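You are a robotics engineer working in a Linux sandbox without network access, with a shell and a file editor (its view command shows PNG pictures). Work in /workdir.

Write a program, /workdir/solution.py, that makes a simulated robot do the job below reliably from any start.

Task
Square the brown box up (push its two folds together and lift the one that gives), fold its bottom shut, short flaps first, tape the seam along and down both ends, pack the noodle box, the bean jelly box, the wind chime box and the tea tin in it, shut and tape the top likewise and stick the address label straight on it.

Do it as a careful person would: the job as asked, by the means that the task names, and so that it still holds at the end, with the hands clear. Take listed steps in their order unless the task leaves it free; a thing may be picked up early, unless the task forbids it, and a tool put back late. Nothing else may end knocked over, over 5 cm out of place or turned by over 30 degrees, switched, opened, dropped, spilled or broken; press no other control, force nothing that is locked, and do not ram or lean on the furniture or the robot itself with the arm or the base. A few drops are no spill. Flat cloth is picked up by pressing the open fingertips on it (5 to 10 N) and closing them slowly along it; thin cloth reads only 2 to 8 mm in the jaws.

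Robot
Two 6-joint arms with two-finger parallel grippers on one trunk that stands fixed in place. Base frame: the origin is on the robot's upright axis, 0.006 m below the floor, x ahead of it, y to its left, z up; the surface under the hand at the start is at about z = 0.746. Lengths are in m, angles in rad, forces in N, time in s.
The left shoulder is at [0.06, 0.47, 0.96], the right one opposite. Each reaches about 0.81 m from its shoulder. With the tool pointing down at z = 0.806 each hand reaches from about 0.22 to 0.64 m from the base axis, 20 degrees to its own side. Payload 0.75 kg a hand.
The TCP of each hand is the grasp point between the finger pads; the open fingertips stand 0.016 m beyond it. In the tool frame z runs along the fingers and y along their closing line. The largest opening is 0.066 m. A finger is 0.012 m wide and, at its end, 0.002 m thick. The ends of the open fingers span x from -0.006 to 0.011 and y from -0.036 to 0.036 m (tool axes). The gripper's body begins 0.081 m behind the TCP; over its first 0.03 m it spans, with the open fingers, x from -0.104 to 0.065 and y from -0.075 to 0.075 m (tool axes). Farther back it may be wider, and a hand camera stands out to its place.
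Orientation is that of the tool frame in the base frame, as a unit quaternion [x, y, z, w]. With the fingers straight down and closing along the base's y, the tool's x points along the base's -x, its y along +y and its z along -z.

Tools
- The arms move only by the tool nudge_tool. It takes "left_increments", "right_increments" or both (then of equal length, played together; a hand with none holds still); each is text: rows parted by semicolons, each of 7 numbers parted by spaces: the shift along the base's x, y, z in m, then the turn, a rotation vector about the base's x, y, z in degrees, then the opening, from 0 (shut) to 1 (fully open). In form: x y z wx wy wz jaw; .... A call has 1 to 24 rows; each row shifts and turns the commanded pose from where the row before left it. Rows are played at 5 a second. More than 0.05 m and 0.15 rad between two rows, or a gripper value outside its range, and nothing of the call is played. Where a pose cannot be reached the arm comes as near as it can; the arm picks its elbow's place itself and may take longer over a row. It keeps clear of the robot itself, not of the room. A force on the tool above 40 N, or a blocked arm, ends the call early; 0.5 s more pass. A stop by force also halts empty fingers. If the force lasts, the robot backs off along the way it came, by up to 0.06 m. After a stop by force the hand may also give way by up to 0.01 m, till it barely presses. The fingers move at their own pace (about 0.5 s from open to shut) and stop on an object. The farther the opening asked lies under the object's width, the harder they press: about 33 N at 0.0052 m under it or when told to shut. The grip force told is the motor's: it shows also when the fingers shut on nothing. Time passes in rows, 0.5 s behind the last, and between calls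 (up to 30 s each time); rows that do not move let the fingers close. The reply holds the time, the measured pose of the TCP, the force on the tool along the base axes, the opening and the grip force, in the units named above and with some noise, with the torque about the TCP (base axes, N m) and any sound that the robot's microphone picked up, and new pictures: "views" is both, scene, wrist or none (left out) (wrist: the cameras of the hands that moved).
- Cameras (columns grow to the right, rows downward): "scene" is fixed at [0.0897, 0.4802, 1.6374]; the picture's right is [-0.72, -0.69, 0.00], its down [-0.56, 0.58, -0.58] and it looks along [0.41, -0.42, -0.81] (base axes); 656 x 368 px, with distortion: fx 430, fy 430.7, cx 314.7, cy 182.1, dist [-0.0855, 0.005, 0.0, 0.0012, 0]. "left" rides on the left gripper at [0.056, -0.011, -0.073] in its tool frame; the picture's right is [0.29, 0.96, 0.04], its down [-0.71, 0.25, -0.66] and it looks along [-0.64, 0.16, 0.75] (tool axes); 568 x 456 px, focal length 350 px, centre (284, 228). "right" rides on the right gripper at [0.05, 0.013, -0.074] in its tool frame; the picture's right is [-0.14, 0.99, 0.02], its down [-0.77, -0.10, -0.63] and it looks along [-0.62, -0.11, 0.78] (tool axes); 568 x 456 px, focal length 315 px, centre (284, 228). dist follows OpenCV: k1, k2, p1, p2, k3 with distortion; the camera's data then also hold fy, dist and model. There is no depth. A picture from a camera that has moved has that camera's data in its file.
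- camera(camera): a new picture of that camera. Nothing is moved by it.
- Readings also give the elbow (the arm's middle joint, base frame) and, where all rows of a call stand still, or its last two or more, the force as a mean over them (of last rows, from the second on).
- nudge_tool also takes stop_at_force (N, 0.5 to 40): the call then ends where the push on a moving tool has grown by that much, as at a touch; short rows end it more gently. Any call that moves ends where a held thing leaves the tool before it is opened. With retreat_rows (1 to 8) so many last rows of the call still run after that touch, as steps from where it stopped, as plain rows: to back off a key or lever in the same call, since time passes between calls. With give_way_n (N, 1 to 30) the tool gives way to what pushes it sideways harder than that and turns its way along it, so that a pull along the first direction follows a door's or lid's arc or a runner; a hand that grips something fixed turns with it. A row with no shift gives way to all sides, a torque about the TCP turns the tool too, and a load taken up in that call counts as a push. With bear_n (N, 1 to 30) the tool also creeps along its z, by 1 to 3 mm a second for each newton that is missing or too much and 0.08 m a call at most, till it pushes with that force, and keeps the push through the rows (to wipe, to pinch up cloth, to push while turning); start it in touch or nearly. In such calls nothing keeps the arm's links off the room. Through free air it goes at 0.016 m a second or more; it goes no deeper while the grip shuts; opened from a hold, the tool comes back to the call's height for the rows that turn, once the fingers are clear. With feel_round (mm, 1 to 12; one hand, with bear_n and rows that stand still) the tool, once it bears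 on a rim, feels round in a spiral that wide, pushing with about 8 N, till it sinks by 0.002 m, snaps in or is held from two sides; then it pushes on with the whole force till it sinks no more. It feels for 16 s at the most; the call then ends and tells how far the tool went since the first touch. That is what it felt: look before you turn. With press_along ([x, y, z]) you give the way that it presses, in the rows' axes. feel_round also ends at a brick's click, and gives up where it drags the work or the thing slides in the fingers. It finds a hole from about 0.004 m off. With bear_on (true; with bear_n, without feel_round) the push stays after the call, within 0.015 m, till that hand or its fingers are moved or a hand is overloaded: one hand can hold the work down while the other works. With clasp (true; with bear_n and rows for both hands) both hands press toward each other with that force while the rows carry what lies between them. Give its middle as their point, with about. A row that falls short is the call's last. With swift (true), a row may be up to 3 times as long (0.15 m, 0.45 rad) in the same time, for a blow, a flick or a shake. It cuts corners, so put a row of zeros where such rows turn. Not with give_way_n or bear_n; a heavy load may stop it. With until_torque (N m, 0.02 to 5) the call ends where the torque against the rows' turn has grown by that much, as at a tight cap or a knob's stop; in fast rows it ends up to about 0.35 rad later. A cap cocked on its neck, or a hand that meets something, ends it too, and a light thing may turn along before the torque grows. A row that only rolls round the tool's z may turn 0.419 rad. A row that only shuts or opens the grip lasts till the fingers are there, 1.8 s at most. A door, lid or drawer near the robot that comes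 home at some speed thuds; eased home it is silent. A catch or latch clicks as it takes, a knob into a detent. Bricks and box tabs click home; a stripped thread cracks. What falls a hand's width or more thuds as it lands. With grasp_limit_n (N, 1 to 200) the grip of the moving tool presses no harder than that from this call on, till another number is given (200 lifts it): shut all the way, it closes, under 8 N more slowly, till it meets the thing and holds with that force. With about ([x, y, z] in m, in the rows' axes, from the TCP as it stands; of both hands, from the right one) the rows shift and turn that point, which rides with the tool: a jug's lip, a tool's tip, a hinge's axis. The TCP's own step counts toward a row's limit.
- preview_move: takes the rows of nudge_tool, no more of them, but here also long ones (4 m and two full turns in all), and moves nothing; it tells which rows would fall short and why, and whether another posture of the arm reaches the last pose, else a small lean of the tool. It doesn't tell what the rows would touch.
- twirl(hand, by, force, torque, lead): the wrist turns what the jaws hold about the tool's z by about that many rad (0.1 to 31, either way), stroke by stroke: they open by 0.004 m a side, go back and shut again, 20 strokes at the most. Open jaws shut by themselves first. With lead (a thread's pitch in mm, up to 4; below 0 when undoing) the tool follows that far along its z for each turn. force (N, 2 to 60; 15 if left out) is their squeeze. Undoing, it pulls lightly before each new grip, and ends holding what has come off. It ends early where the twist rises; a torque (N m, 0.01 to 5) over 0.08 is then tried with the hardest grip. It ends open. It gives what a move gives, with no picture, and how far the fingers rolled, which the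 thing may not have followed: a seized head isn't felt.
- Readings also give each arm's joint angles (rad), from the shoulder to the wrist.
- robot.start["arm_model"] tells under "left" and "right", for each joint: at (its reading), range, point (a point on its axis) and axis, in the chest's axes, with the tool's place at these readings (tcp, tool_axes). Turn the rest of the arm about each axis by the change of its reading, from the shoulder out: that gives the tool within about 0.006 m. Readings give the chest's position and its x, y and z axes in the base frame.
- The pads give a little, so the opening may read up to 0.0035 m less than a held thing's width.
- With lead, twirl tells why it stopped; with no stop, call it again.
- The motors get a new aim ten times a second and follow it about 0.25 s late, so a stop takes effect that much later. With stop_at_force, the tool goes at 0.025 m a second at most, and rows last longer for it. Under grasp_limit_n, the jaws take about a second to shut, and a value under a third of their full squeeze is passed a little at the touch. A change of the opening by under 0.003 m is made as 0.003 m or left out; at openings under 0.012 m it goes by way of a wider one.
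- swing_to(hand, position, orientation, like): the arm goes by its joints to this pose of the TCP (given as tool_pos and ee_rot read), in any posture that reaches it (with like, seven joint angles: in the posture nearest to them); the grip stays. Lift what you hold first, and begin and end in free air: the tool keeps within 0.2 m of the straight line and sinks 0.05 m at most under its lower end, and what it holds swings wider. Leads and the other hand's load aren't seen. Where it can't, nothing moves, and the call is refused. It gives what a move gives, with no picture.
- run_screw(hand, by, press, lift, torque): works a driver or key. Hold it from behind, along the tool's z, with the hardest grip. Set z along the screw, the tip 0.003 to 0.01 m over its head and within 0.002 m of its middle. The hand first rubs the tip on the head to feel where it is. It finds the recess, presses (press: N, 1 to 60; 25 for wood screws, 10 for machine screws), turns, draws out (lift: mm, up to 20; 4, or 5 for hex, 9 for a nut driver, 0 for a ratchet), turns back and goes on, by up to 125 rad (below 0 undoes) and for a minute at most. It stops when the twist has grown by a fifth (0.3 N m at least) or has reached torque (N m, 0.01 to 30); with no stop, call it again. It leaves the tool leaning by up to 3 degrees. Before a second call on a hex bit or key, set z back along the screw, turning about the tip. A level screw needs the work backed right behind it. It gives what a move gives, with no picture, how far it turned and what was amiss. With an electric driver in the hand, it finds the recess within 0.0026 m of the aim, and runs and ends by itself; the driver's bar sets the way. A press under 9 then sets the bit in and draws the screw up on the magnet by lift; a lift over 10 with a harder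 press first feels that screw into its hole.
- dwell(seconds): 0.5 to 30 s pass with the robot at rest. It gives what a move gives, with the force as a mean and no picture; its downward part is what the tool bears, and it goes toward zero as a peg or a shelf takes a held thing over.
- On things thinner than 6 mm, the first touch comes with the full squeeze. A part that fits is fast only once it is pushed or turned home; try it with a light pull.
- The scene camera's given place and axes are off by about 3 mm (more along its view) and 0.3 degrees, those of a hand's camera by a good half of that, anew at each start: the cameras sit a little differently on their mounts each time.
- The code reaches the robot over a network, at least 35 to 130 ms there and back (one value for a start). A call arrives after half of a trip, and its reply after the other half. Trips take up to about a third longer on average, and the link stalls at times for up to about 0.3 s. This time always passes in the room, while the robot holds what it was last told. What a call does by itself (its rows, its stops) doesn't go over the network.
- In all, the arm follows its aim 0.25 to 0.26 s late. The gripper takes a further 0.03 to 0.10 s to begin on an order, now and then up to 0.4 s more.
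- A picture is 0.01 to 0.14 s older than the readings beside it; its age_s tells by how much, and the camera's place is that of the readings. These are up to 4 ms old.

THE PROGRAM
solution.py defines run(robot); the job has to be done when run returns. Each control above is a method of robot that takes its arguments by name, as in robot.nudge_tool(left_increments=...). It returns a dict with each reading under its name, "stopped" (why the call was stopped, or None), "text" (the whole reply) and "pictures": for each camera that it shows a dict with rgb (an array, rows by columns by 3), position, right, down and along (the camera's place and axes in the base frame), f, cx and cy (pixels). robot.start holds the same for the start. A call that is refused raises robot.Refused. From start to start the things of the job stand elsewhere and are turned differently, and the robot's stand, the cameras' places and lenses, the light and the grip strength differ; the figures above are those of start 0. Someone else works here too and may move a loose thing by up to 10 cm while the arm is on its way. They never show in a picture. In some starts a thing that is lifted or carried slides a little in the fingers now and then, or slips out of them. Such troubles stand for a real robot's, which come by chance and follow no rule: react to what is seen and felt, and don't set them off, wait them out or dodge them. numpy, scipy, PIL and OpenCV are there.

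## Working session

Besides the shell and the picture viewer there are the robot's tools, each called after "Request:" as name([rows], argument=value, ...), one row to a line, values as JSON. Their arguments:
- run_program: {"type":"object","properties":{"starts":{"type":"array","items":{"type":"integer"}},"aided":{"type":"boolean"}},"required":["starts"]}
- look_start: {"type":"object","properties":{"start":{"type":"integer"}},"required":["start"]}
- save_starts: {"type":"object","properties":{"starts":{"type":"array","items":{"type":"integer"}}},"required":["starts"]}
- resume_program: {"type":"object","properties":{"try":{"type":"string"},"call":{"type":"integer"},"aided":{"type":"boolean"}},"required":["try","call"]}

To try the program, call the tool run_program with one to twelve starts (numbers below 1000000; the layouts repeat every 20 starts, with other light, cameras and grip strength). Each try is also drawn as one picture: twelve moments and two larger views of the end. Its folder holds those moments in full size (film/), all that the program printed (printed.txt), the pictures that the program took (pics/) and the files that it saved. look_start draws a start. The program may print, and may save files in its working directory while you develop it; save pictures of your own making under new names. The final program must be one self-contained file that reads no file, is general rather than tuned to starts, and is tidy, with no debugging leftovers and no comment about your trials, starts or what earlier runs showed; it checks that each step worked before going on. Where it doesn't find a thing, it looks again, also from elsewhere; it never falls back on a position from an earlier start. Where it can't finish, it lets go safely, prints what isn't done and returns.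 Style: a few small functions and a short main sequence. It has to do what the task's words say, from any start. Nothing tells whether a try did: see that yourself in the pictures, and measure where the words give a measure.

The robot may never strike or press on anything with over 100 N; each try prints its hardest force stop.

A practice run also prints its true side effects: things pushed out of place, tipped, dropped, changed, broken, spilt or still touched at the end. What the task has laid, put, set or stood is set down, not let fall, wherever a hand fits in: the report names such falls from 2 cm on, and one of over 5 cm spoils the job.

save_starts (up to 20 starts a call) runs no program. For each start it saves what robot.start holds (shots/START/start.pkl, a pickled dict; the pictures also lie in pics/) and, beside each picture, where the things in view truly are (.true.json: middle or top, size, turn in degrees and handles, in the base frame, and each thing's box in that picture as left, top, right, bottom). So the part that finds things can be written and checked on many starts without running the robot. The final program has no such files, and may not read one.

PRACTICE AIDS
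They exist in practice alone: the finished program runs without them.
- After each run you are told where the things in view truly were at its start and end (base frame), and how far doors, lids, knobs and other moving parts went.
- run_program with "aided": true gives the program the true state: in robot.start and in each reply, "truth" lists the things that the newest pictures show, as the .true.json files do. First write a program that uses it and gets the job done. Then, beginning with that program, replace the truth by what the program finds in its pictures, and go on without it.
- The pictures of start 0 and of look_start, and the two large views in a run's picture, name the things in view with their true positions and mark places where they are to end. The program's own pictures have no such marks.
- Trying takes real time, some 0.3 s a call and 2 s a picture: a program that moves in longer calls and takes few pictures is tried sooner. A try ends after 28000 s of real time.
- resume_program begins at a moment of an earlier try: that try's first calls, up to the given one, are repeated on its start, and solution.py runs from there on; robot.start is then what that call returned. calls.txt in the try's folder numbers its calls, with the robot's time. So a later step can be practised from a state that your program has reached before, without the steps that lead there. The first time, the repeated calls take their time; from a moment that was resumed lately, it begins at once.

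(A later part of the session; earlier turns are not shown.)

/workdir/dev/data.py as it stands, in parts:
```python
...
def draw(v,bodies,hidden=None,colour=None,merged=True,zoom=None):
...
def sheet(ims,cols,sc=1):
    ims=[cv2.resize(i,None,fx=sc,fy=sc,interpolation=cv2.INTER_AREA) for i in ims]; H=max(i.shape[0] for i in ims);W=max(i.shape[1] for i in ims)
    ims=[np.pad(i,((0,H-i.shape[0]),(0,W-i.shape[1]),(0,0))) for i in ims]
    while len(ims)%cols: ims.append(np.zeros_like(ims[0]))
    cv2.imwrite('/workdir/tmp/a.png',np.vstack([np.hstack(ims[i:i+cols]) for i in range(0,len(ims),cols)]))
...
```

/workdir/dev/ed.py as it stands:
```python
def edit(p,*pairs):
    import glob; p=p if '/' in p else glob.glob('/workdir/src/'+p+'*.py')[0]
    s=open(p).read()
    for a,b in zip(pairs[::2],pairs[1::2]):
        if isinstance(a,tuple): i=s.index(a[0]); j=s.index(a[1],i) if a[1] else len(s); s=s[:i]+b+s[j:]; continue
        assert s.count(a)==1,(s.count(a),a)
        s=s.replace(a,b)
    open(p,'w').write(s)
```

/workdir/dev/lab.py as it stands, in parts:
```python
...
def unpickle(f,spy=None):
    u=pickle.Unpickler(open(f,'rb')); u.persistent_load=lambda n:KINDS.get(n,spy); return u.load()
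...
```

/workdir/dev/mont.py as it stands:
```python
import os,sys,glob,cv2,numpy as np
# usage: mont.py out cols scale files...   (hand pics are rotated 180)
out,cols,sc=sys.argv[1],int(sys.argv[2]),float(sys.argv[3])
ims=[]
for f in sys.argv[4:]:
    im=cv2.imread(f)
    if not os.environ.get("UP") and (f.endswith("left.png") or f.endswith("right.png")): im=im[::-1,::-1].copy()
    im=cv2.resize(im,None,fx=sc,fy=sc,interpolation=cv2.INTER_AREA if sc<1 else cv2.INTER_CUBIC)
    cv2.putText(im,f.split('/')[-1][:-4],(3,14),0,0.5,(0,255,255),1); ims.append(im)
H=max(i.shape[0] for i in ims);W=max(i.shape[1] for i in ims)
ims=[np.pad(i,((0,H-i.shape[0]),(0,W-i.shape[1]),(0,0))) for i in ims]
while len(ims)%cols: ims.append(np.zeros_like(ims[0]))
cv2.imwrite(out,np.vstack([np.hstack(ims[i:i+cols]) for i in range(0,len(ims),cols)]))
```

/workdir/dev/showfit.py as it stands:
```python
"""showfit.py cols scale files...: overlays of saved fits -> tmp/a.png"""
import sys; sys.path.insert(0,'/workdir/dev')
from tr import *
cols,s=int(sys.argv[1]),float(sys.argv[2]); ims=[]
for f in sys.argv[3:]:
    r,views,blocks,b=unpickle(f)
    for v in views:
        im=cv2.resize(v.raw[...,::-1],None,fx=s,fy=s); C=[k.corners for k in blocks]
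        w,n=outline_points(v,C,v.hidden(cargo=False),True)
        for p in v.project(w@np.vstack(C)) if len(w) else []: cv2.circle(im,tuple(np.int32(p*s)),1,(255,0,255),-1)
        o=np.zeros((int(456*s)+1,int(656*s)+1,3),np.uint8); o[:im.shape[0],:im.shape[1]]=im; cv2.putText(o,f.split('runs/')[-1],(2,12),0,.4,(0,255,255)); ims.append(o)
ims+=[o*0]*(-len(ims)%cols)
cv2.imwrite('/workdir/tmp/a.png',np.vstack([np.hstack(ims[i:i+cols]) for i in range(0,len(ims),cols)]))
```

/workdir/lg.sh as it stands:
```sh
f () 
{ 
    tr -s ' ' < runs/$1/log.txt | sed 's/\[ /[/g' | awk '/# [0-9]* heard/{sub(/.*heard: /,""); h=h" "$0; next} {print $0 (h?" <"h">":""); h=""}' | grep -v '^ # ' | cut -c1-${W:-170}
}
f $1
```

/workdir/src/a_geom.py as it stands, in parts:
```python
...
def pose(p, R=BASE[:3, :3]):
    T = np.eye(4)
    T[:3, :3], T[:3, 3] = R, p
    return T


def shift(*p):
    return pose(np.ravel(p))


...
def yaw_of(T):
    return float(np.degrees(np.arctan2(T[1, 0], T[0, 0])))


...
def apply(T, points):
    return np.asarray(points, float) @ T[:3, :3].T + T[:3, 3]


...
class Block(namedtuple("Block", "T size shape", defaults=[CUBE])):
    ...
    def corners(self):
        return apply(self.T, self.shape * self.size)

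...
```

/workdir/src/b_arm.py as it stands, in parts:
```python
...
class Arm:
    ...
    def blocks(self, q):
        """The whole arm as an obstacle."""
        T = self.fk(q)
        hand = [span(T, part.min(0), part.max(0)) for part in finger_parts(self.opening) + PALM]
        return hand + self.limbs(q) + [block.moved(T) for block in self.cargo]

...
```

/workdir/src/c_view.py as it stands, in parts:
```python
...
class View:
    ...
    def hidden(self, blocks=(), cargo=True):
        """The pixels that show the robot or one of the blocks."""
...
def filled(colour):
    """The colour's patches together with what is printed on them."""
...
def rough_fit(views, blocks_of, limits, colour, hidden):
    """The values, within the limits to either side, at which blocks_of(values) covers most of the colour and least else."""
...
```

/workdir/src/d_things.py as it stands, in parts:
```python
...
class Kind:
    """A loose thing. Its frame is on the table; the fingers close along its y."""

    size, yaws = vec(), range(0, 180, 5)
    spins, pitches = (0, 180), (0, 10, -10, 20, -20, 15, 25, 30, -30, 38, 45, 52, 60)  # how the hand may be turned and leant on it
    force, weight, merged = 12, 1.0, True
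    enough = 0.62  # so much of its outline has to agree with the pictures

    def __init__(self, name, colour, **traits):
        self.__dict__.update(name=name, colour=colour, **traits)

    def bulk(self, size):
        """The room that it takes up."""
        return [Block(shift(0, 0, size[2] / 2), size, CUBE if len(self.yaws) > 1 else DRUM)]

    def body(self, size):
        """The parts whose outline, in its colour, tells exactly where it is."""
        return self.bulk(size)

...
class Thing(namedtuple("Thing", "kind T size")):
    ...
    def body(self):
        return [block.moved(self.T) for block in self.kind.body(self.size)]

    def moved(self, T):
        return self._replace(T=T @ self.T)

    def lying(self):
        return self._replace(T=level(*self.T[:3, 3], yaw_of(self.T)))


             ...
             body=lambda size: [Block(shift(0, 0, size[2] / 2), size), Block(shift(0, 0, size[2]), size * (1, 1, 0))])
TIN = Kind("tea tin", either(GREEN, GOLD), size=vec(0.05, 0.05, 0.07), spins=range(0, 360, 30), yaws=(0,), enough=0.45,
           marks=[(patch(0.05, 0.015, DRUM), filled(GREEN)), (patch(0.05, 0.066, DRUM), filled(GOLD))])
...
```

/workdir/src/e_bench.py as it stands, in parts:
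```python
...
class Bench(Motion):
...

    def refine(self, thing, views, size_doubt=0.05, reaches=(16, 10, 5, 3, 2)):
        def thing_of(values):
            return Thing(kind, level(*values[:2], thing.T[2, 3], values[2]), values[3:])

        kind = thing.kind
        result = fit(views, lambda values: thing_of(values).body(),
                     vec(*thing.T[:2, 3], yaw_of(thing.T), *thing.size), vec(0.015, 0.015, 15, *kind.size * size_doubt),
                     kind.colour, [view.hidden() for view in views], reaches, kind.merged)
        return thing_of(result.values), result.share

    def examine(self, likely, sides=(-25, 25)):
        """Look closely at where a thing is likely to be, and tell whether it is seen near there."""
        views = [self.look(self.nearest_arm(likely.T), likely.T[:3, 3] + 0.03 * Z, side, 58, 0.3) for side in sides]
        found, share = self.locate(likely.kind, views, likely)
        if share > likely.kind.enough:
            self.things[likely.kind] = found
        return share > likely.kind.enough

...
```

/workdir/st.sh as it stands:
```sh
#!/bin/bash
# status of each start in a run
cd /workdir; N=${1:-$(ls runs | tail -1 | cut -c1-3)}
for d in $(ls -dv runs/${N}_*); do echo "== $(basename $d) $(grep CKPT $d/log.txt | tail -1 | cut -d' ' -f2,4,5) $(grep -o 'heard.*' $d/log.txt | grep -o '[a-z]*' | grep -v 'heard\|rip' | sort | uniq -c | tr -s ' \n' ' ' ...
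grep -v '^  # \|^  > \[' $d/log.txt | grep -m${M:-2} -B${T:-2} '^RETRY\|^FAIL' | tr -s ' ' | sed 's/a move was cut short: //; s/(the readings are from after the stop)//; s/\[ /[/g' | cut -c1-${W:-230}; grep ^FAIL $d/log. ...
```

Request:
run_program(starts=[60,61,62,63,65,66], aided=true)

```text
start 60: the program ran to its end; ended at 1454 s after 742 calls; force stops 0; side effects: none; picture: runs/170_start60/film.png
truly, at the start (base frame, m): brown box middle [0.45, 0.071, 0.748], turned -92.0 degrees; noodle box middle [0.419, 0.25, 0.762], turned -91.0 degrees; brown box inside top [0.405, 0.073, 0.83], turned -92.0 degrees; bean jelly box middle [0.487, 0.33, 0.761], turned -90.0 degrees; wind chime box middle [0.454, 0.414, 0.773], turned -49.0 degrees; tea tin middle [0.324, -0.237, 0.781], turned -74.0 degrees; address label middle [0.608, 0.296, 0.821], turned -92.0 degrees; brown box back bottom flap middle [0.353, -0.086, 0.757], turned to 0.0 degrees (shut 90.0, open 0.0); brown box back wall middle [0.444, -0.089, 0.757], turned to 178.0 degrees (shut 90.0, open 0.0); brown box right wall middle [0.443, -0.124, 0.751], turned to 2.0 degrees (shut 90.0, open 0.0); brown box front bottom flap middle [0.358, 0.074, 0.748], turned to 0.0 degrees (shut 90.0, open 0.0); brown box left bottom flap middle [0.364, 0.109, 0.755], turned to 0.0 degrees (shut 90.0, open 0.0); label feeder middle [0.634, 0.295, 0.784], turned -92.0 degrees; brown box back top flap middle [0.535, -0.092, 0.757], turned to 0.0 degrees (shut 90.0, open 0.0); brown box right top flap middle [0.53, -0.127, 0.751], turned to -0.0 degrees (shut 90.0, open 0.0); brown box left wall middle [0.451, 0.106, 0.755], turned to 2.0 degrees (shut 90.0, open 0.0)
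truly, at the end (base frame, m): brown box middle [0.471, 0.036, 0.799], turned -37.0 degrees; address label middle [0.402, -0.054, 0.851], turned -127.0 degrees; red tape gun middle [0.47, -0.363, 0.775], turned -8.0 degrees; magazine bundle middle [0.534, 0.571, 0.763], turned -92.0 degrees
truly, parts that move: brown box back bottom flap turns from 90 (shut) to 0 (open) degrees: 0 at the start, -0.9 to 90.3 on the way, 90 at the end; brown box back wall turns from 90 (shut) to 0 (open) degrees: 178 at the start, 45 to 178 on the way, 87.8 at the end; brown box right wall turns from 90 (shut) to 0 (open) degrees: 2 at the start, 2 to 135 on the way, 92.2 at the end; brown box front bottom flap turns from 90 (shut) to 0 (open) degrees: 0 at the start, -0.3 to 90.3 on the way, 90 at the end; brown box left bottom flap turns from 90 (shut) to 0 (open) degrees: 0 at the start, 0 to 147.3 on the way, 89.7 at the end; brown box back top flap turns from 90 (shut) to 0 (open) degrees: 0 at the start, -86.5 to 90.4 on the way, 90.2 at the end; brown box right top flap turns from 90 (shut) to 0 (open) degrees: -0 at the start, -63.8 to 100.1 on the way, 89.9 at the end; brown box left wall turns from 90 (shut) to 0 (open) degrees: 2 at the start, 2 to 135 on the way, 92.2 at the end

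start 61: the program ran to its end; ended at 1475 s after 779 calls; force stops 0; side effects: none; picture: runs/170_start61/film.png
truly, at the start (base frame, m): brown box middle [0.499, 0.057, 0.747], turned -86.0 degrees; noodle box middle [0.493, 0.346, 0.76], turned 167.0 degrees; brown box inside top [0.454, 0.054, 0.828], turned -86.0 degrees; bean jelly box middle [0.432, 0.219, 0.759], turned -113.0 degrees; wind chime box middle [0.355, 0.475, 0.771], turned -110.0 degrees; tea tin middle [0.43, -0.266, 0.778], turned -92.0 degrees; address label middle [0.63, 0.298, 0.82], turned -86.0 degrees; brown box back bottom flap middle [0.42, -0.109, 0.756], turned to 0.0 degrees (shut 90.0, open 0.0); brown box front bottom flap middle [0.407, 0.05, 0.747], turned to 0.0 degrees (shut 90.0, open 0.0); brown box left bottom flap middle [0.409, 0.086, 0.753], turned to 0.0 degrees (shut 90.0, open 0.0); brown box back wall middle [0.511, -0.102, 0.756], turned to 178.0 degrees (shut 90.0, open 0.0); brown box left wall middle [0.496, 0.092, 0.753], turned to 2.0 degrees (shut 90.0, open 0.0); brown box back top flap middle [0.602, -0.095, 0.756], turned to 0.0 degrees (shut 90.0, open 0.0); brown box front top flap middle [0.59, 0.064, 0.747], turned to 0.0 degrees (shut 90.0, open 0.0); brown box left top flap middle [0.583, 0.099, 0.753], turned to 0.0 degrees (shut 90.0, open 0.0); label feeder middle [0.656, 0.3, 0.782], turned -86.0 degrees
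truly, at the end (base frame, m): brown box middle [0.491, 0.034, 0.797], turned -38.0 degrees; address label middle [0.421, -0.054, 0.85], turned -127.0 degrees; magazine bundle middle [0.526, 0.564, 0.763], turned -86.0 degrees; red tape gun middle [0.556, -0.363, 0.774], turned 48.0 degrees
truly, parts that move: brown box back bottom flap turns from 90 (shut) to 0 (open) degrees: 0 at the start, 0 to 90.3 on the way, 90 at the end; brown box front bottom flap turns from 90 (shut) to 0 (open) degrees: 0 at the start, -0.3 to 90.3 on the way, 90 at the end; brown box left bottom flap turns from 90 (shut) to 0 (open) degrees: 0 at the start, 0 to 147.9 on the way, 89.7 at the end; brown box back wall turns from 90 (shut) to 0 (open) degrees: 178 at the start, 45 to 178 on the way, 87.8 at the end; brown box left wall turns from 90 (shut) to 0 (open) degrees: 2 at the start, 2 to 135 on the way, 92.2 at the end; brown box back top flap turns from 90 (shut) to 0 (open) degrees: 0 at the start, -88.1 to 90.5 on the way, 90.2 at the end; brown box front top flap turns from 90 (shut) to 0 (open) degrees: 0 at the start, -89.9 to 90.3 on the way, 90.2 at the end; brown box left top flap turns from 90 (shut) to 0 (open) degrees: 0 at the start, -65 to 101.9 on the way, 89.9 at the end

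start 62: the program ran to its end; ended at 1200 s after 735 calls; force stops 0; side effects: none; picture: runs/170_start62/film.png
truly, at the start (base frame, m): brown box middle [0.487, -0.015, 0.735], turned -111.0 degrees; noodle box middle [0.429, 0.162, 0.75], turned -95.0 degrees; brown box inside top [0.446, 0.001, 0.817], turned -111.0 degrees; bean jelly box middle [0.382, 0.294, 0.749], turned 29.0 degrees; wind chime box middle [0.638, 0.335, 0.762], turned 141.0 degrees; tea tin middle [0.292, -0.268, 0.768], turned -104.0 degrees; address label middle [0.606, 0.189, 0.808], turned -100.0 degrees; brown box back bottom flap middle [0.345, -0.132, 0.745], turned to 0.0 degrees (shut 90.0, open 0.0); brown box back wall middle [0.431, -0.164, 0.745], turned to 178.0 degrees (shut 90.0, open 0.0); brown box front bottom flap middle [0.402, 0.017, 0.735], turned to 0.0 degrees (shut 90.0, open 0.0); brown box right wall middle [0.418, -0.197, 0.738], turned to 2.0 degrees (shut 90.0, open 0.0); brown box left bottom flap middle [0.418, 0.049, 0.742], turned to 0.0 degrees (shut 90.0, open 0.0); brown box left wall middle [0.5, 0.018, 0.742], turned to 2.0 degrees (shut 90.0, open 0.0); brown box back top flap middle [0.516, -0.197, 0.745], turned to 0.0 degrees (shut 90.0, open 0.0); brown box right top flap middle [0.5, -0.228, 0.738], turned to -0.0 degrees (shut 90.0, open 0.0); brown box front top flap middle [0.573, -0.047, 0.735], turned to 0.0 degrees (shut 90.0, open 0.0)
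truly, at the end (base frame, m): brown box middle [0.381, -0.088, 0.865], turned -22.0 degrees; noodle box middle [0.494, 0.267, 0.75], turned 173.0 degrees; bean jelly box middle [0.382, 0.294, 0.749], turned 29.0 degrees; wind chime box middle [0.638, 0.335, 0.762], turned 141.0 degrees; tea tin middle [0.358, -0.481, 0.768], turned -50.0 degrees; address label middle [0.606, 0.189, 0.808], turned -100.0 degrees; red tape gun middle [0.441, -0.466, 0.792], turned -24.0 degrees; magazine bundle middle [0.577, 0.485, 0.751], turned -97.0 degrees; recycling crate middle [0.544, -0.67, 0.766], turned -97.0 degrees
truly, parts that move: brown box back bottom flap turns from 90 (shut) to 0 (open) degrees: 0 at the start, -0.6 to 90.3 on the way, 90.3 at the end; brown box back wall turns from 90 (shut) to 0 (open) degrees: 178 at the start, 45 to 178 on the way, 88.2 at the end; brown box front bottom flap turns from 90 (shut) to 0 (open) degrees: 0 at the start, -0.9 to 90.3 on the way, 90.3 at the end; brown box right wall turns from 90 (shut) to 0 (open) degrees: 2 at the start, 2 to 135 on the way, 91.8 at the end; brown box left bottom flap turns from 90 (shut) to 0 (open) degrees: 0 at the start, 0 to 147.5 on the way, 90 at the end; brown box left wall turns from 90 (shut) to 0 (open) degrees: 2 at the start, 2 to 135 on the way, 91.8 at the end; brown box back top flap turns from 90 (shut) to 0 (open) degrees: 0 at the start, 0 to 1.3 on the way, 0.8 at the end; brown box right top flap turns from 90 (shut) to 0 (open) degrees: -0 at the start, -0 to -0 on the way, -0 at the end

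start 63: the program ran to its end; ended at 1514 s after 794 calls; force stops 0; side effects: none; picture: runs/170_start63/film.png
truly, at the start (base frame, m): brown box middle [0.461, -0.035, 0.74], turned -94.0 degrees; noodle box middle [0.464, 0.127, 0.755], turned -101.0 degrees; brown box inside top [0.417, -0.031, 0.822], turned -94.0 degrees; bean jelly box middle [0.457, 0.249, 0.754], turned 164.0 degrees; wind chime box middle [0.372, -0.341, 0.767], turned -85.0 degrees; tea tin middle [0.586, 0.295, 0.772], turned -112.0 degrees; address label middle [0.639, 0.154, 0.814], turned -107.0 degrees; brown box back bottom flap middle [0.358, -0.187, 0.75], turned to 0.0 degrees (shut 90.0, open 0.0); brown box back wall middle [0.449, -0.194, 0.75], turned to 178.0 degrees (shut 90.0, open 0.0); brown box front bottom flap middle [0.37, -0.028, 0.74], turned to 0.0 degrees (shut 90.0, open 0.0); brown box back top flap middle [0.54, -0.201, 0.75], turned to 0.0 degrees (shut 90.0, open 0.0); brown box left bottom flap middle [0.377, 0.007, 0.747], turned to 0.0 degrees (shut 90.0, open 0.0); brown box left wall middle [0.464, 0.0, 0.747], turned to 2.0 degrees (shut 90.0, open 0.0); brown box front top flap middle [0.553, -0.042, 0.74], turned to 0.0 degrees (shut 90.0, open 0.0); brown box left top flap middle [0.551, -0.006, 0.747], turned to 0.0 degrees (shut 90.0, open 0.0); red tape gun middle [0.57, -0.398, 0.768], turned 30.0 degrees
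truly, at the end (base frame, m): brown box middle [0.488, 0.036, 0.791], turned -36.0 degrees; address label middle [0.418, -0.051, 0.844], turned -126.0 degrees
truly, parts that move: brown box back bottom flap turns from 90 (shut) to 0 (open) degrees: 0 at the start, -0.4 to 90.3 on the way, 90 at the end; brown box back wall turns from 90 (shut) to 0 (open) degrees: 178 at the start, 45 to 178 on the way, 87.9 at the end; brown box front bottom flap turns from 90 (shut) to 0 (open) degrees: 0 at the start, -0.4 to 90.3 on the way, 90 at the end; brown box back top flap turns from 90 (shut) to 0 (open) degrees: 0 at the start, -88.3 to 90.5 on the way, 90.2 at the end; brown box left bottom flap turns from 90 (shut) to 0 (open) degrees: 0 at the start, 0 to 148 on the way, 89.7 at the end; brown box left wall turns from 90 (shut) to 0 (open) degrees: 2 at the start, 2 to 135 on the way, 92.1 at the end; brown box front top flap turns from 90 (shut) to 0 (open) degrees: 0 at the start, -90.3 to 90.3 on the way, 90.2 at the end; brown box left top flap turns from 90 (shut) to 0 (open) degrees: 0 at the start, -63.5 to 100.2 on the way, 89.9 at the end

start 65: the program ran to its end; ended at 1417 s after 805 calls; force stops 0; side effects: none; picture: runs/170_start65/film.png
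truly, at the start (base frame, m): brown box middle [0.371, -0.024, 0.744], turned -70.0 degrees; noodle box middle [0.458, 0.28, 0.758], turned 175.0 degrees; brown box inside top [0.329, -0.039, 0.826], turned -70.0 degrees; bean jelly box middle [0.356, 0.148, 0.757], turned -86.0 degrees; wind chime box middle [0.318, 0.316, 0.768], turned -117.0 degrees; tea tin middle [0.279, -0.338, 0.776], turned -95.0 degrees; address label middle [0.564, 0.249, 0.818], turned -120.0 degrees; brown box front bottom flap middle [0.285, -0.055, 0.744], turned to 0.0 degrees (shut 90.0, open 0.0); brown box left wall middle [0.359, 0.009, 0.751], turned to 2.0 degrees (shut 90.0, open 0.0); brown box left bottom flap middle [0.277, -0.021, 0.751], turned to 0.0 degrees (shut 90.0, open 0.0); brown box back wall middle [0.426, -0.174, 0.754], turned to 178.0 degrees (shut 90.0, open 0.0); brown box back bottom flap middle [0.34, -0.205, 0.754], turned to 0.0 degrees (shut 90.0, open 0.0); brown box left top flap middle [0.441, 0.039, 0.751], turned to 0.0 degrees (shut 90.0, open 0.0); brown box front top flap middle [0.457, 0.007, 0.744], turned to 0.0 degrees (shut 90.0, open 0.0); brown box back top flap middle [0.512, -0.143, 0.754], turned to 0.0 degrees (shut 90.0, open 0.0); label feeder middle [0.586, 0.236, 0.78], turned -120.0 degrees
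truly, at the end (base frame, m): brown box middle [0.472, 0.041, 0.795], turned -37.0 degrees; noodle box middle [0.412, -0.04, 0.765], turned -126.0 degrees; brown box inside top [0.423, -0.024, 0.75], turned -37.0 degrees; bean jelly box middle [0.421, -0.045, 0.795], turned -128.0 degrees; wind chime box middle [0.424, 0.031, 0.775], turned -126.0 degrees; tea tin middle [0.279, -0.338, 0.776], turned -95.0 degrees; address label middle [0.564, 0.249, 0.818], turned -120.0 degrees; magazine bundle middle [0.512, 0.474, 0.759], turned -85.0 degrees; red tape gun middle [0.505, -0.406, 0.771], turned 49.0 degrees
truly, parts that move: brown box front bottom flap turns from 90 (shut) to 0 (open) degrees: 0 at the start, -1.1 to 90.3 on the way, 90.1 at the end; brown box left wall turns from 90 (shut) to 0 (open) degrees: 2 at the start, 2 to 135 on the way, 92.2 at the end; brown box left bottom flap turns from 90 (shut) to 0 (open) degrees: 0 at the start, 0 to 147.2 on the way, 89.8 at the end; brown box back wall turns from 90 (shut) to 0 (open) degrees: 178 at the start, 45 to 178 on the way, 87.8 at the end; brown box back bottom flap turns from 90 (shut) to 0 (open) degrees: 0 at the start, -0.1 to 90.3 on the way, 90.1 at the end; brown box left top flap turns from 90 (shut) to 0 (open) degrees: 0 at the start, -64.7 to 0.5 on the way, -36.3 at the end; brown box front top flap turns from 90 (shut) to 0 (open) degrees: 0 at the start, -92 to 2.1 on the way, -53.8 at the end; brown box back top flap turns from 90 (shut) to 0 (open) degrees: 0 at the start, -87 to 1.3 on the way, -50.7 at the end

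start 66: the program ran to its end; ended at 1332 s after 681 calls; force stops 0; side effects: none; picture: runs/170_start66/film.png
truly, at the start (base frame, m): brown box middle [0.363, -0.036, 0.739], turned -68.0 degrees; noodle box middle [0.386, 0.166, 0.753], turned -102.0 degrees; brown box inside top [0.321, -0.052, 0.821], turned -68.0 degrees; bean jelly box middle [0.357, 0.266, 0.752], turned -93.0 degrees; wind chime box middle [0.487, 0.321, 0.763], turned -152.0 degrees; tea tin middle [0.29, -0.351, 0.773], turned -87.0 degrees; address label middle [0.571, 0.174, 0.813], turned -101.0 degrees; brown box back bottom flap middle [0.337, -0.218, 0.749], turned to 0.0 degrees (shut 90.0, open 0.0); brown box back wall middle [0.422, -0.184, 0.749], turned to 178.0 degrees (shut 90.0, open 0.0); brown box front bottom flap middle [0.278, -0.069, 0.739], turned to 0.0 degrees (shut 90.0, open 0.0); brown box left bottom flap middle [0.269, -0.035, 0.746], turned to 0.0 degrees (shut 90.0, open 0.0); brown box left wall middle [0.35, -0.003, 0.746], turned to 2.0 degrees (shut 90.0, open 0.0); brown box back top flap middle [0.507, -0.151, 0.749], turned to 0.0 degrees (shut 90.0, open 0.0); brown box front top flap middle [0.448, -0.002, 0.739], turned to 0.0 degrees (shut 90.0, open 0.0); brown box left top flap middle [0.431, 0.029, 0.746], turned to 0.0 degrees (shut 90.0, open 0.0); label feeder middle [0.597, 0.169, 0.775], turned -101.0 degrees
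truly, at the end (base frame, m): brown box middle [0.467, 0.036, 0.79], turned -35.0 degrees; address label middle [0.401, -0.052, 0.843], turned -125.0 degrees; magazine bundle middle [0.455, 0.465, 0.754], turned -102.0 degrees; red tape gun middle [0.523, -0.471, 0.767], turned 21.0 degrees
truly, parts that move: brown box back bottom flap turns from 90 (shut) to 0 (open) degrees: 0 at the start, 0 to 90.3 on the way, 90 at the end; brown box back wall turns from 90 (shut) to 0 (open) degrees: 178 at the start, 45 to 178 on the way, 87.8 at the end; brown box front bottom flap turns from 90 (shut) to 0 (open) degrees: 0 at the start, 0 to 90.3 on the way, 90 at the end; brown box left bottom flap turns from 90 (shut) to 0 (open) degrees: 0 at the start, 0 to 147.7 on the way, 89.7 at the end; brown box left wall turns from 90 (shut) to 0 (open) degrees: 2 at the start, 2 to 135 on the way, 92.2 at the end; brown box back top flap turns from 90 (shut) to 0 (open) degrees: 0 at the start, -91.1 to 90.5 on the way, 90.2 at the end; brown box front top flap turns from 90 (shut) to 0 (open) degrees: 0 at the start, -92.7 to 90.3 on the way, 90.2 at the end; brown box left top flap turns from 90 (shut) to 0 (open) degrees: 0 at the start, -63.9 to 103.5 on the way, 89.9 at the end
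```

```bash
cd /workdir; T=0 M=1 W=120 ./st.sh 170; W=150 ./lg.sh 170_start62 | sed -n '/CKPT turn /,$p' | head -50; echo; W=150 ./lg.sh 170_start65 | grep "tea\|RETRY" | head -16
```

```text
== 170_start60 gun 734 t=1440  2 snap  !0
== 170_start61 gun 771 t=1464  2 snap  !1
== 170_start62 shut1 637 t=1070  !1
RETRY 412 Trouble('the tape gun is not to be found') seal_bottom:5>tape_seam:171>again:82>take_gun:38>find:173
FAIL Trouble('the tape gun is not to be found') persist:42>seal_bottom:5>tape_seam:171>again:82>take
== 170_start63 gun 786 t=1501  2 snap  !2
== 170_start65 chime 529 t=1014  1 snap  !0
RETRY 582 Missed('the tea tin has moved') again:82>pack:410>transfer:121>take:48
FAIL Missed('the tea tin has moved') persist:42>again:82>pack:410>transfer:121>take:48
== 170_start66 gun 673 t=1318  4 snap  !1
CKPT turn 170_start62 290 t=591
 plan left 0.02 open=0.046 
 plan right 0.03 open=0.046 
 > hold [-0. -0.001 -0.001]
 box [91] moved [11. -8.] 7 c=92 [90 90 90 90] err [-4. -0. 1.] -0.7 c=92 b[90 90 90 90] t[-0 1 -0 1]
CKPT shut1 170_start62 303 t=615
 locate tape [-5 -1 -1] 0.45 near
 plan right 0.02 open=0.04 spin=180 
 close tape [-10 0 -1] z1 [51] change [-5. 1.1]
 ! 318 a move was cut short: stopped in row 13 (right hand): the held thing left the tool; the commanded pose is now the measured one
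 locate tape [-2 -4 10] 0.20 near
 locate tape [-6 8 -11] 0.23 near
 locate tape [-8 -14 15] 0.23 near
 locate tape [118 -79 -51] 0.17 
 locate tape [23 35 -71] 0.21 near
 locate tape [-6 16 -16] 0.22 near
 locate tape [-6 -13 9] 0.36 near
 locate tape [-40 18 -164] 0.09 
 locate tape [2 1 0] 0.20 near
 locate tape [9 8 -6] 0.21 near
 locate tape [0 9 -10] 0.19 near
RETRY 412 Trouble('the tape gun is not to be found') seal_bottom:5>tape_seam:171>again:82>take_gun:38>find:173
 box [82, 83] moved [-2. -0.] 0 c=93 [90 84 89 94] err [-5. -1. 1.] -1.1 c=92 b[89 53 89 53] t[-0 1 -0 1]
 locate noodle [2 -4 -1] 0.79 
 locate jelly [1 -4 -1] 0.90 
 locate chime [2 -7 0] 0.88 
 locate tea [-9 -1 0] 0.55 
 locate tape [-7 -5 5] 0.26 
 locate address [0 -6 -1] 0.64 
 plan left 0.05 open=0.046 
 plan right 0.04 open=0.046 
 > hold [-0. -0.001 -0.002]
 box [87] moved [9. -0.] 3 c=92 [90 89 90 90] err [-4. -0. 1.] -1.0 c=92 b[90 90 90 90] t[-0 1 -0 -0]
CKPT shut1 170_start62 480 t=858
 locate tape [-2 -3 8] 0.19 near
 locate tape [-1 10 -6] 0.20 near
 locate tape [-8 -13 16] 0.23 near
 locate tape [118 -79 -50] 0.18 
 locate tape [-10 15 -10] 0.23 near
 locate tape [-2 21 -27] 0.21 near
 locate tape [-5 -13 9] 0.35 near
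 locate tape [-59 -9 163] 0.14 
 locate tape [-8 4 -6] 0.25 near
 locate tape [16 11 -8] 0.21 near
 locate tape [2 -5 8] 0.21 near
RETRY 570 Trouble('the tape gun is not to be found') seal_bottom:5>tape_seam:171>again:82>take_gun:38>find:173
 box [76, 77] moved [-22. 11.] 0 c=94 [89 80 81 94] err [-5. -1. 1.] -1.2 c=92 b[89 53 89 53] t[-0 1 -0 1]
 locate noodle [2 -4 -1] 0.77 
 locate jelly [1 -3 -1] 0.85 
 locate chime [2 -7 -1] 0.90 

 locate tea [0 0 0] 0.74 
 locate tea [-1 -1 0] 0.70 near
 close tea [-2 -1 0] z1 [71] change [-1.4 0.4]
 locate tea [-1 -1 0] 0.72 near
 close tea [-3 -1 0] z1 [71] change [-1.8 0. ]
 locate tea [-1 -1 0] 0.77 near
 close tea [-2 -1 0] z1 [76] change [-1.1 0.2]
 locate tea [-1 -1 0] 0.75 near
 close tea [-2 -1 0] z1 [72] change [-1.2 0.3]
RETRY 582 Missed('the tea tin has moved') again:82>pack:410>transfer:121>take:48
 locate tea [0 0 0] 0.74 
 locate tea [-1 -1 0] 0.73 near
 close tea [-2 -1 0] z1 [77] change [-1. 0.3]
 locate tea [-1 -1 0] 0.82 near
 close tea [-2 -1 0] z1 [74] change [-1. 0.1]
 locate tea [-1 -1 0] 0.75 near
```

```bash
cd /workdir && ls runs/170_start62/pics/*.png | sed 's/.*pics.//' | awk -F_ '$1>=225 && $1<=300' | tr '\n' ' '; grep -n "^31[0-9] \|^32[0-3] " runs/170_start62/calls.txt | tr '\n' ';'; ls runs/170_start62/fit_2* runs/170_start62/fit_3[0-2]*; python3 - <<'E'
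import sys; sys.path.insert(0,'/workdir/dev')
from lab import *
for l in open('/workdir/ckpt/index.txt'):
    n,r,c,k=l.split()
    if r=='170_start62' and n=='shut1':
        b,_,t,_=unpickle('/workdir/ckpt/%s.pkl'%k); print(c,t['red tape gun'],b.right.squeeze)
E
```

```text
225_right.png 244_left.png 248_right.png 250_scene.png 251_scene.png 272_left.png 275_right.png 277_scene.png 278_scene.png 288_left.png 292_right.png 294_scene.png 295_scene.png 310:310 626.9 s nudge_tool;311:311 630.2 s nudge_tool;312:312 631.7 s nudge_tool;313:313 632.8 s dwell;314:314 632.9 s camera;315:315 634.0 s nudge_tool;316:316 635.6 s nudge_tool;317:317 636.9 s nudge_tool;318:318 640.5 s nudge_tool;319:319 641.4 s swing_to;320:320 642.6 s nudge_tool;321:321 644.3 s nudge_tool;322:322 645.5 s nudge_tool;323:323 650.7 s nudge_tool;runs/170_start62/fit_213_box.pkl
runs/170_start62/fit_238_box.pkl
runs/170_start62/fit_254_box.pkl
runs/170_start62/fit_270_box.pkl
runs/170_start62/fit_288_box.pkl
runs/170_start62/fit_301_box.pkl
runs/170_start62/fit_309_tape.pkl
runs/170_start62/fit_314_close.pkl
runs/170_start62/fit_328_tape.pkl
303 {'name': 'red tape gun', 'centre': [0.498, -0.465, 0.762], 'size': [0.307, 0.125, 0.058], 'yaw': -25.0, 'tilt': 0, 'foot_top_z': [0.733, 0.791], 'handles': [[0.406, -0.44, 0.762]]} 0.1
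480 {'name': 'red tape gun', 'centre': [0.441, -0.466, 0.792], 'size': [0.307, 0.125, 0.058], 'yaw': -24.0, 'tilt': 26, 'foot_top_z': [0.698, 0.887], 'handles': [[0.355, -0.446, 0.828]]} 0.1
637 {'name': 'red tape gun', 'centre': [0.441, -0.466, 0.792], 'size': [0.307, 0.125, 0.058], 'yaw': -24.0, 'tilt': 26, 'foot_top_z': [0.698, 0.887], 'handles': [[0.355, -0.446, 0.828]]} 0.1
```

```bash
cd /workdir && python3 dev/mont.py tmp/a.png 3 .8 $(ls runs/170_start62/pics/*.png | awk -F'pics/' '{n=$2+0} n>=304 && n<=337' | head -6)
```

```text
(no output)
```

View /workdir/tmp/a.png

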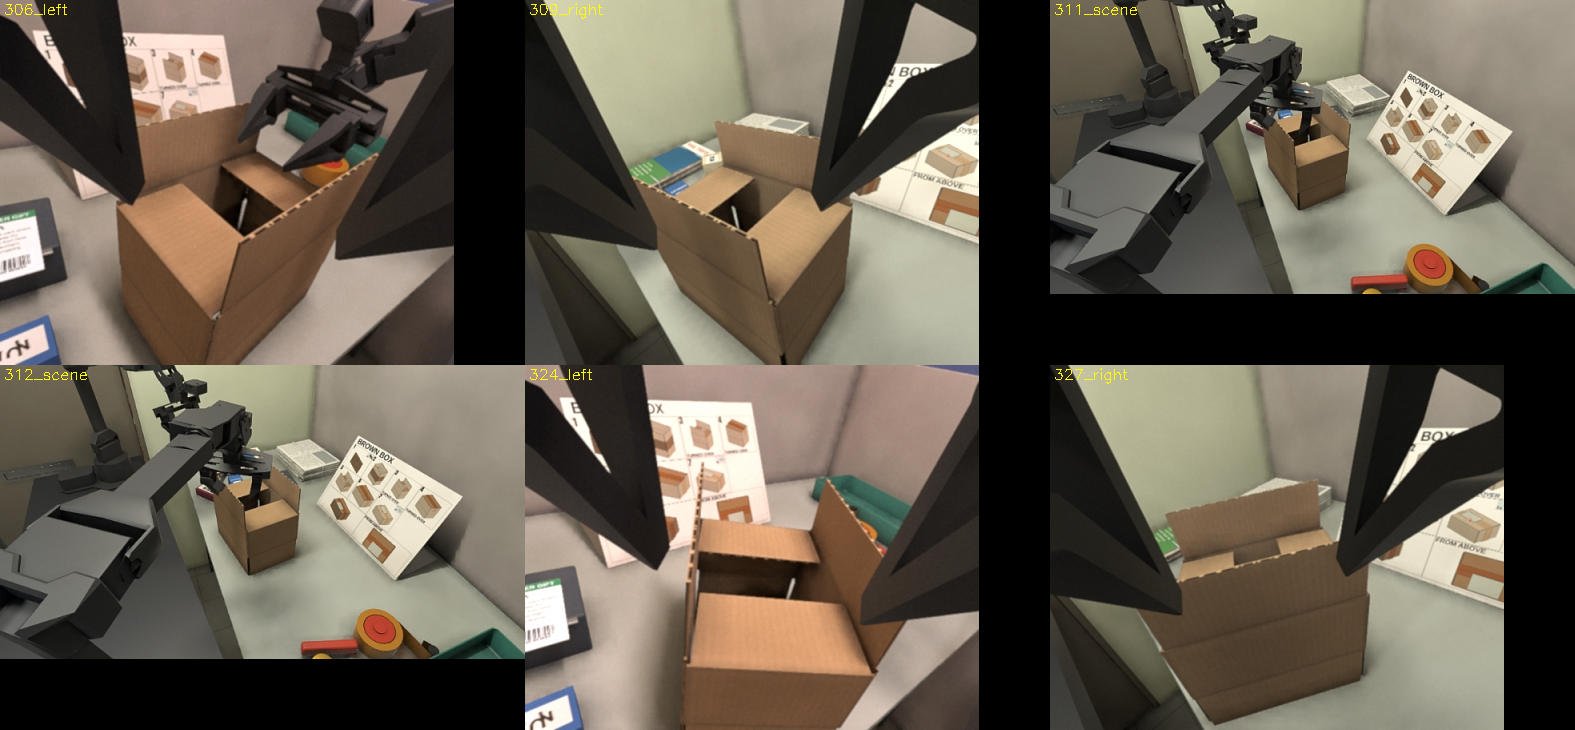

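```bash
cd /workdir && python3 dev/showfit.py 3 .75 runs/170_start62/fit_{309_tape,314_close,328_tape}.pkl
```

```text
(no output)
```

View /workdir/tmp/a.png

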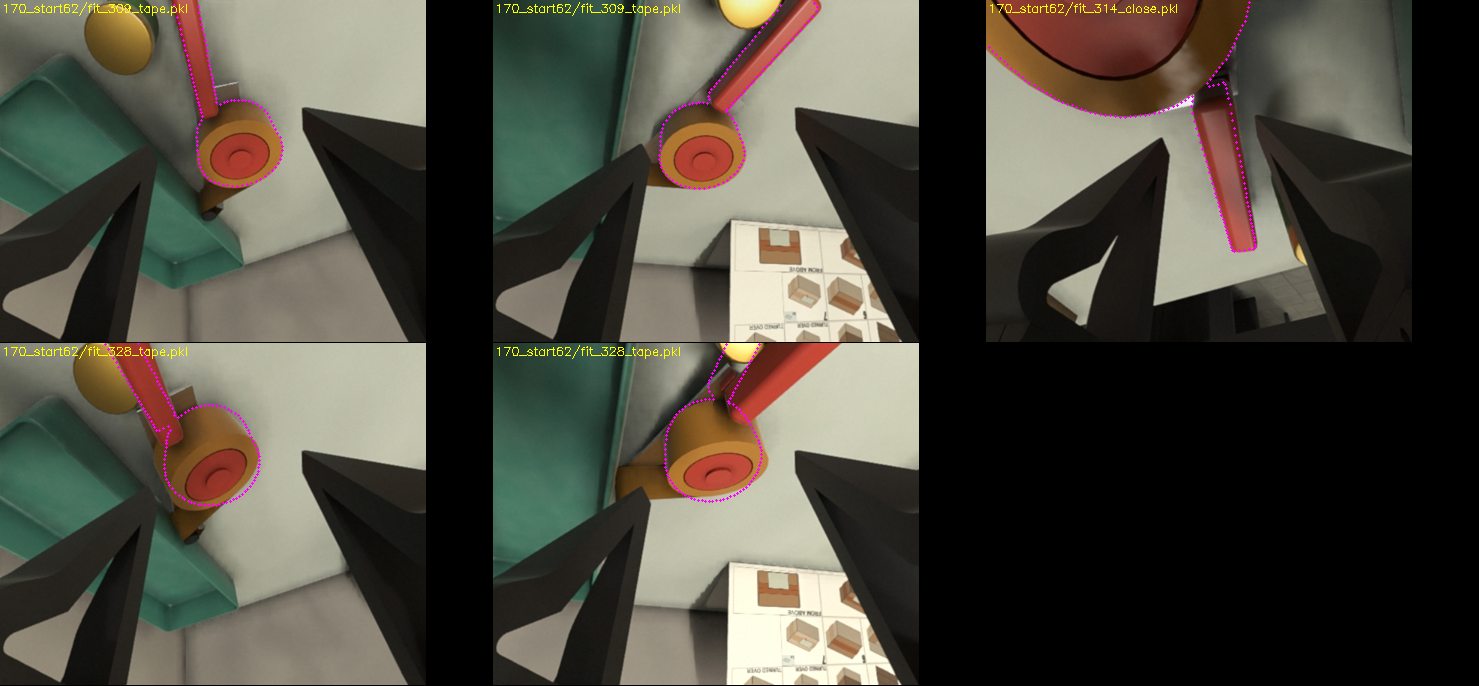

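```bash
cd /workdir/dev && python3 - <<'E'
from ed import edit
edit('e', ('''    def refine(self''','''    def examine('''),
'''    def refine(self, thing, views, size_doubt=0.05, reaches=(16, 10, 5, 3, 2), tilt_doubt=0):
        """The same for a thing that is about as given."""
        kind = thing.kind
        doubt = vec(0.015, 0.015, tilt_doubt, tilt_doubt, 15 * (len(kind.yaws) > 1), *kind.size * size_doubt)
        result = fit(views, lambda change: thing.changed(change).body(), 0 * doubt, doubt, kind.colour,
                     [view.hidden() for view in views], reaches, kind.merged)
        return thing.changed(result.values), result.share

    def locate_leaning(self, near, views):
        """The same for a thing that has fallen over or onto something."""
        def thing_of(change):
            return near.changed(vec(*change, *0 * near.size))

        limits = vec(0.1, 0.1, near.kind.leans, near.kind.leans, 45)
        rough = rough_fit(views, lambda change: thing_of(change).body(), limits, filled(near.kind.colour), [view.hidden() for view in views])
        return self.refine(thing_of(rough), views, 0.001, (30, 16, 8, 4, 2), 15)

''')
edit('d', '''    def lying(self):
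''','''    def changed(self, change):
        """The thing shifted along x and y, turned about x, y and z and grown by so much, with its foot as high as before."""
        T = shift(*change[:2], 0) @ pose(self.T[:3, 3], rot(np.radians(change[2:5])) @ self.T[:3, :3])
        thing = Thing(self.kind, T, self.size + change[5:])
        return thing.moved(shift(0, 0, self.foot() - thing.foot())) if change[2:4].any() else thing

    def foot(self):
        return min(block.corners[:, 2].min() for block in self.blocks())

    def lying(self):
''', '''    enough = 0.62  # so much of its outline has to agree with the pictures
''','''    enough = 0.62  # so much of its outline has to agree with the pictures
    leans = 40  # how far it may lean after a fall
''', '''yaws=(0,), enough=0.45,''','''yaws=(0,), enough=0.45, leans=95,''')
E
cd /workdir; sed -n '/def refine/,/def find(/p' src/e_bench.py | tail -14; ls runs/153_start18/fit_*tape*; cat > dev/t62.py <<'E'
import sys,time; sys.path.insert(0,'/workdir/dev')
from data import *
run=sys.argv[1]; V=[]
for n in sys.argv[2:]:
    r,views,_,b=unpickle(f'/workdir/runs/{run}/fit_{n}_tape.pkl'); V+=views
near=b.things[GUN]
for W in (V[:2],V[2:4],V[4:6],V):
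    t0=time.time(); t,s=b.locate_leaning(near,W); print(len(W),apply(t.T,(0,0,.029)).round(3),'%.0f tilt %.0f share %.2f'%(yaw_of(t.T),np.degrees(np.arccos(t.T[2,2])),s),'%.1fs'%(time.time()-t0))
sheet([draw(v,[k.corners for k in t.body()]) for v in V],3,.7)
E
ls runs/170_start62/fit_*tape* | head -5; python3 dev/t62.py 170_start62 $(ls runs/170_start62/fit_*tape* | sed 's/.*fit_//; s/_.*//' | awk '$1>320' | head -3)
```

```text
        limits = vec(0.1, 0.1, near.kind.leans, near.kind.leans, 45)
        rough = rough_fit(views, lambda change: thing_of(change).body(), limits, filled(near.kind.colour), [view.hidden() for view in views])
        return self.refine(thing_of(rough), views, 0.001, (30, 16, 8, 4, 2), 15)

    def examine(self, likely, sides=(-25, 25)):
        """Look closely at where a thing is likely to be, and tell whether it is seen near there."""
        views = [self.look(self.nearest_arm(likely.T), likely.T[:3, 3] + 0.03 * Z, side, 58, 0.3) for side in sides]
        found, share = self.locate(likely.kind, views, likely)
        if share > likely.kind.enough:
            self.things[likely.kind] = found
        return share > likely.kind.enough

    def find(self, kind):
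runs/153_start18/fit_089_tape.pkl
runs/153_start18/fit_246_tape.pkl
runs/153_start18/fit_374_tape.pkl
runs/153_start18/fit_500_tape.pkl
runs/153_start18/fit_522_tape.pkl
runs/153_start18/fit_528_tape.pkl
runs/153_start18/fit_540_tape.pkl
runs/153_start18/fit_546_tape.pkl
runs/153_start18/fit_552_tape.pkl
runs/170_start62/fit_073_tape.pkl
runs/170_start62/fit_122_tape.pkl
runs/170_start62/fit_140_tape.pkl
runs/170_start62/fit_160_tape.pkl
runs/170_start62/fit_166_tape.pkl
2 [ 0.392 -0.46   0.81 ] -28 tilt 45 share 0.13 0.4s
2 [ 0.433 -0.467  0.799] -24 tilt 27 share 0.61 0.3s
2 [ 0.425 -0.466  0.808] -26 tilt 22 share 0.34 0.4s
6 [ 0.433 -0.466  0.799] -24 tilt 27 share 0.59 0.9s
```

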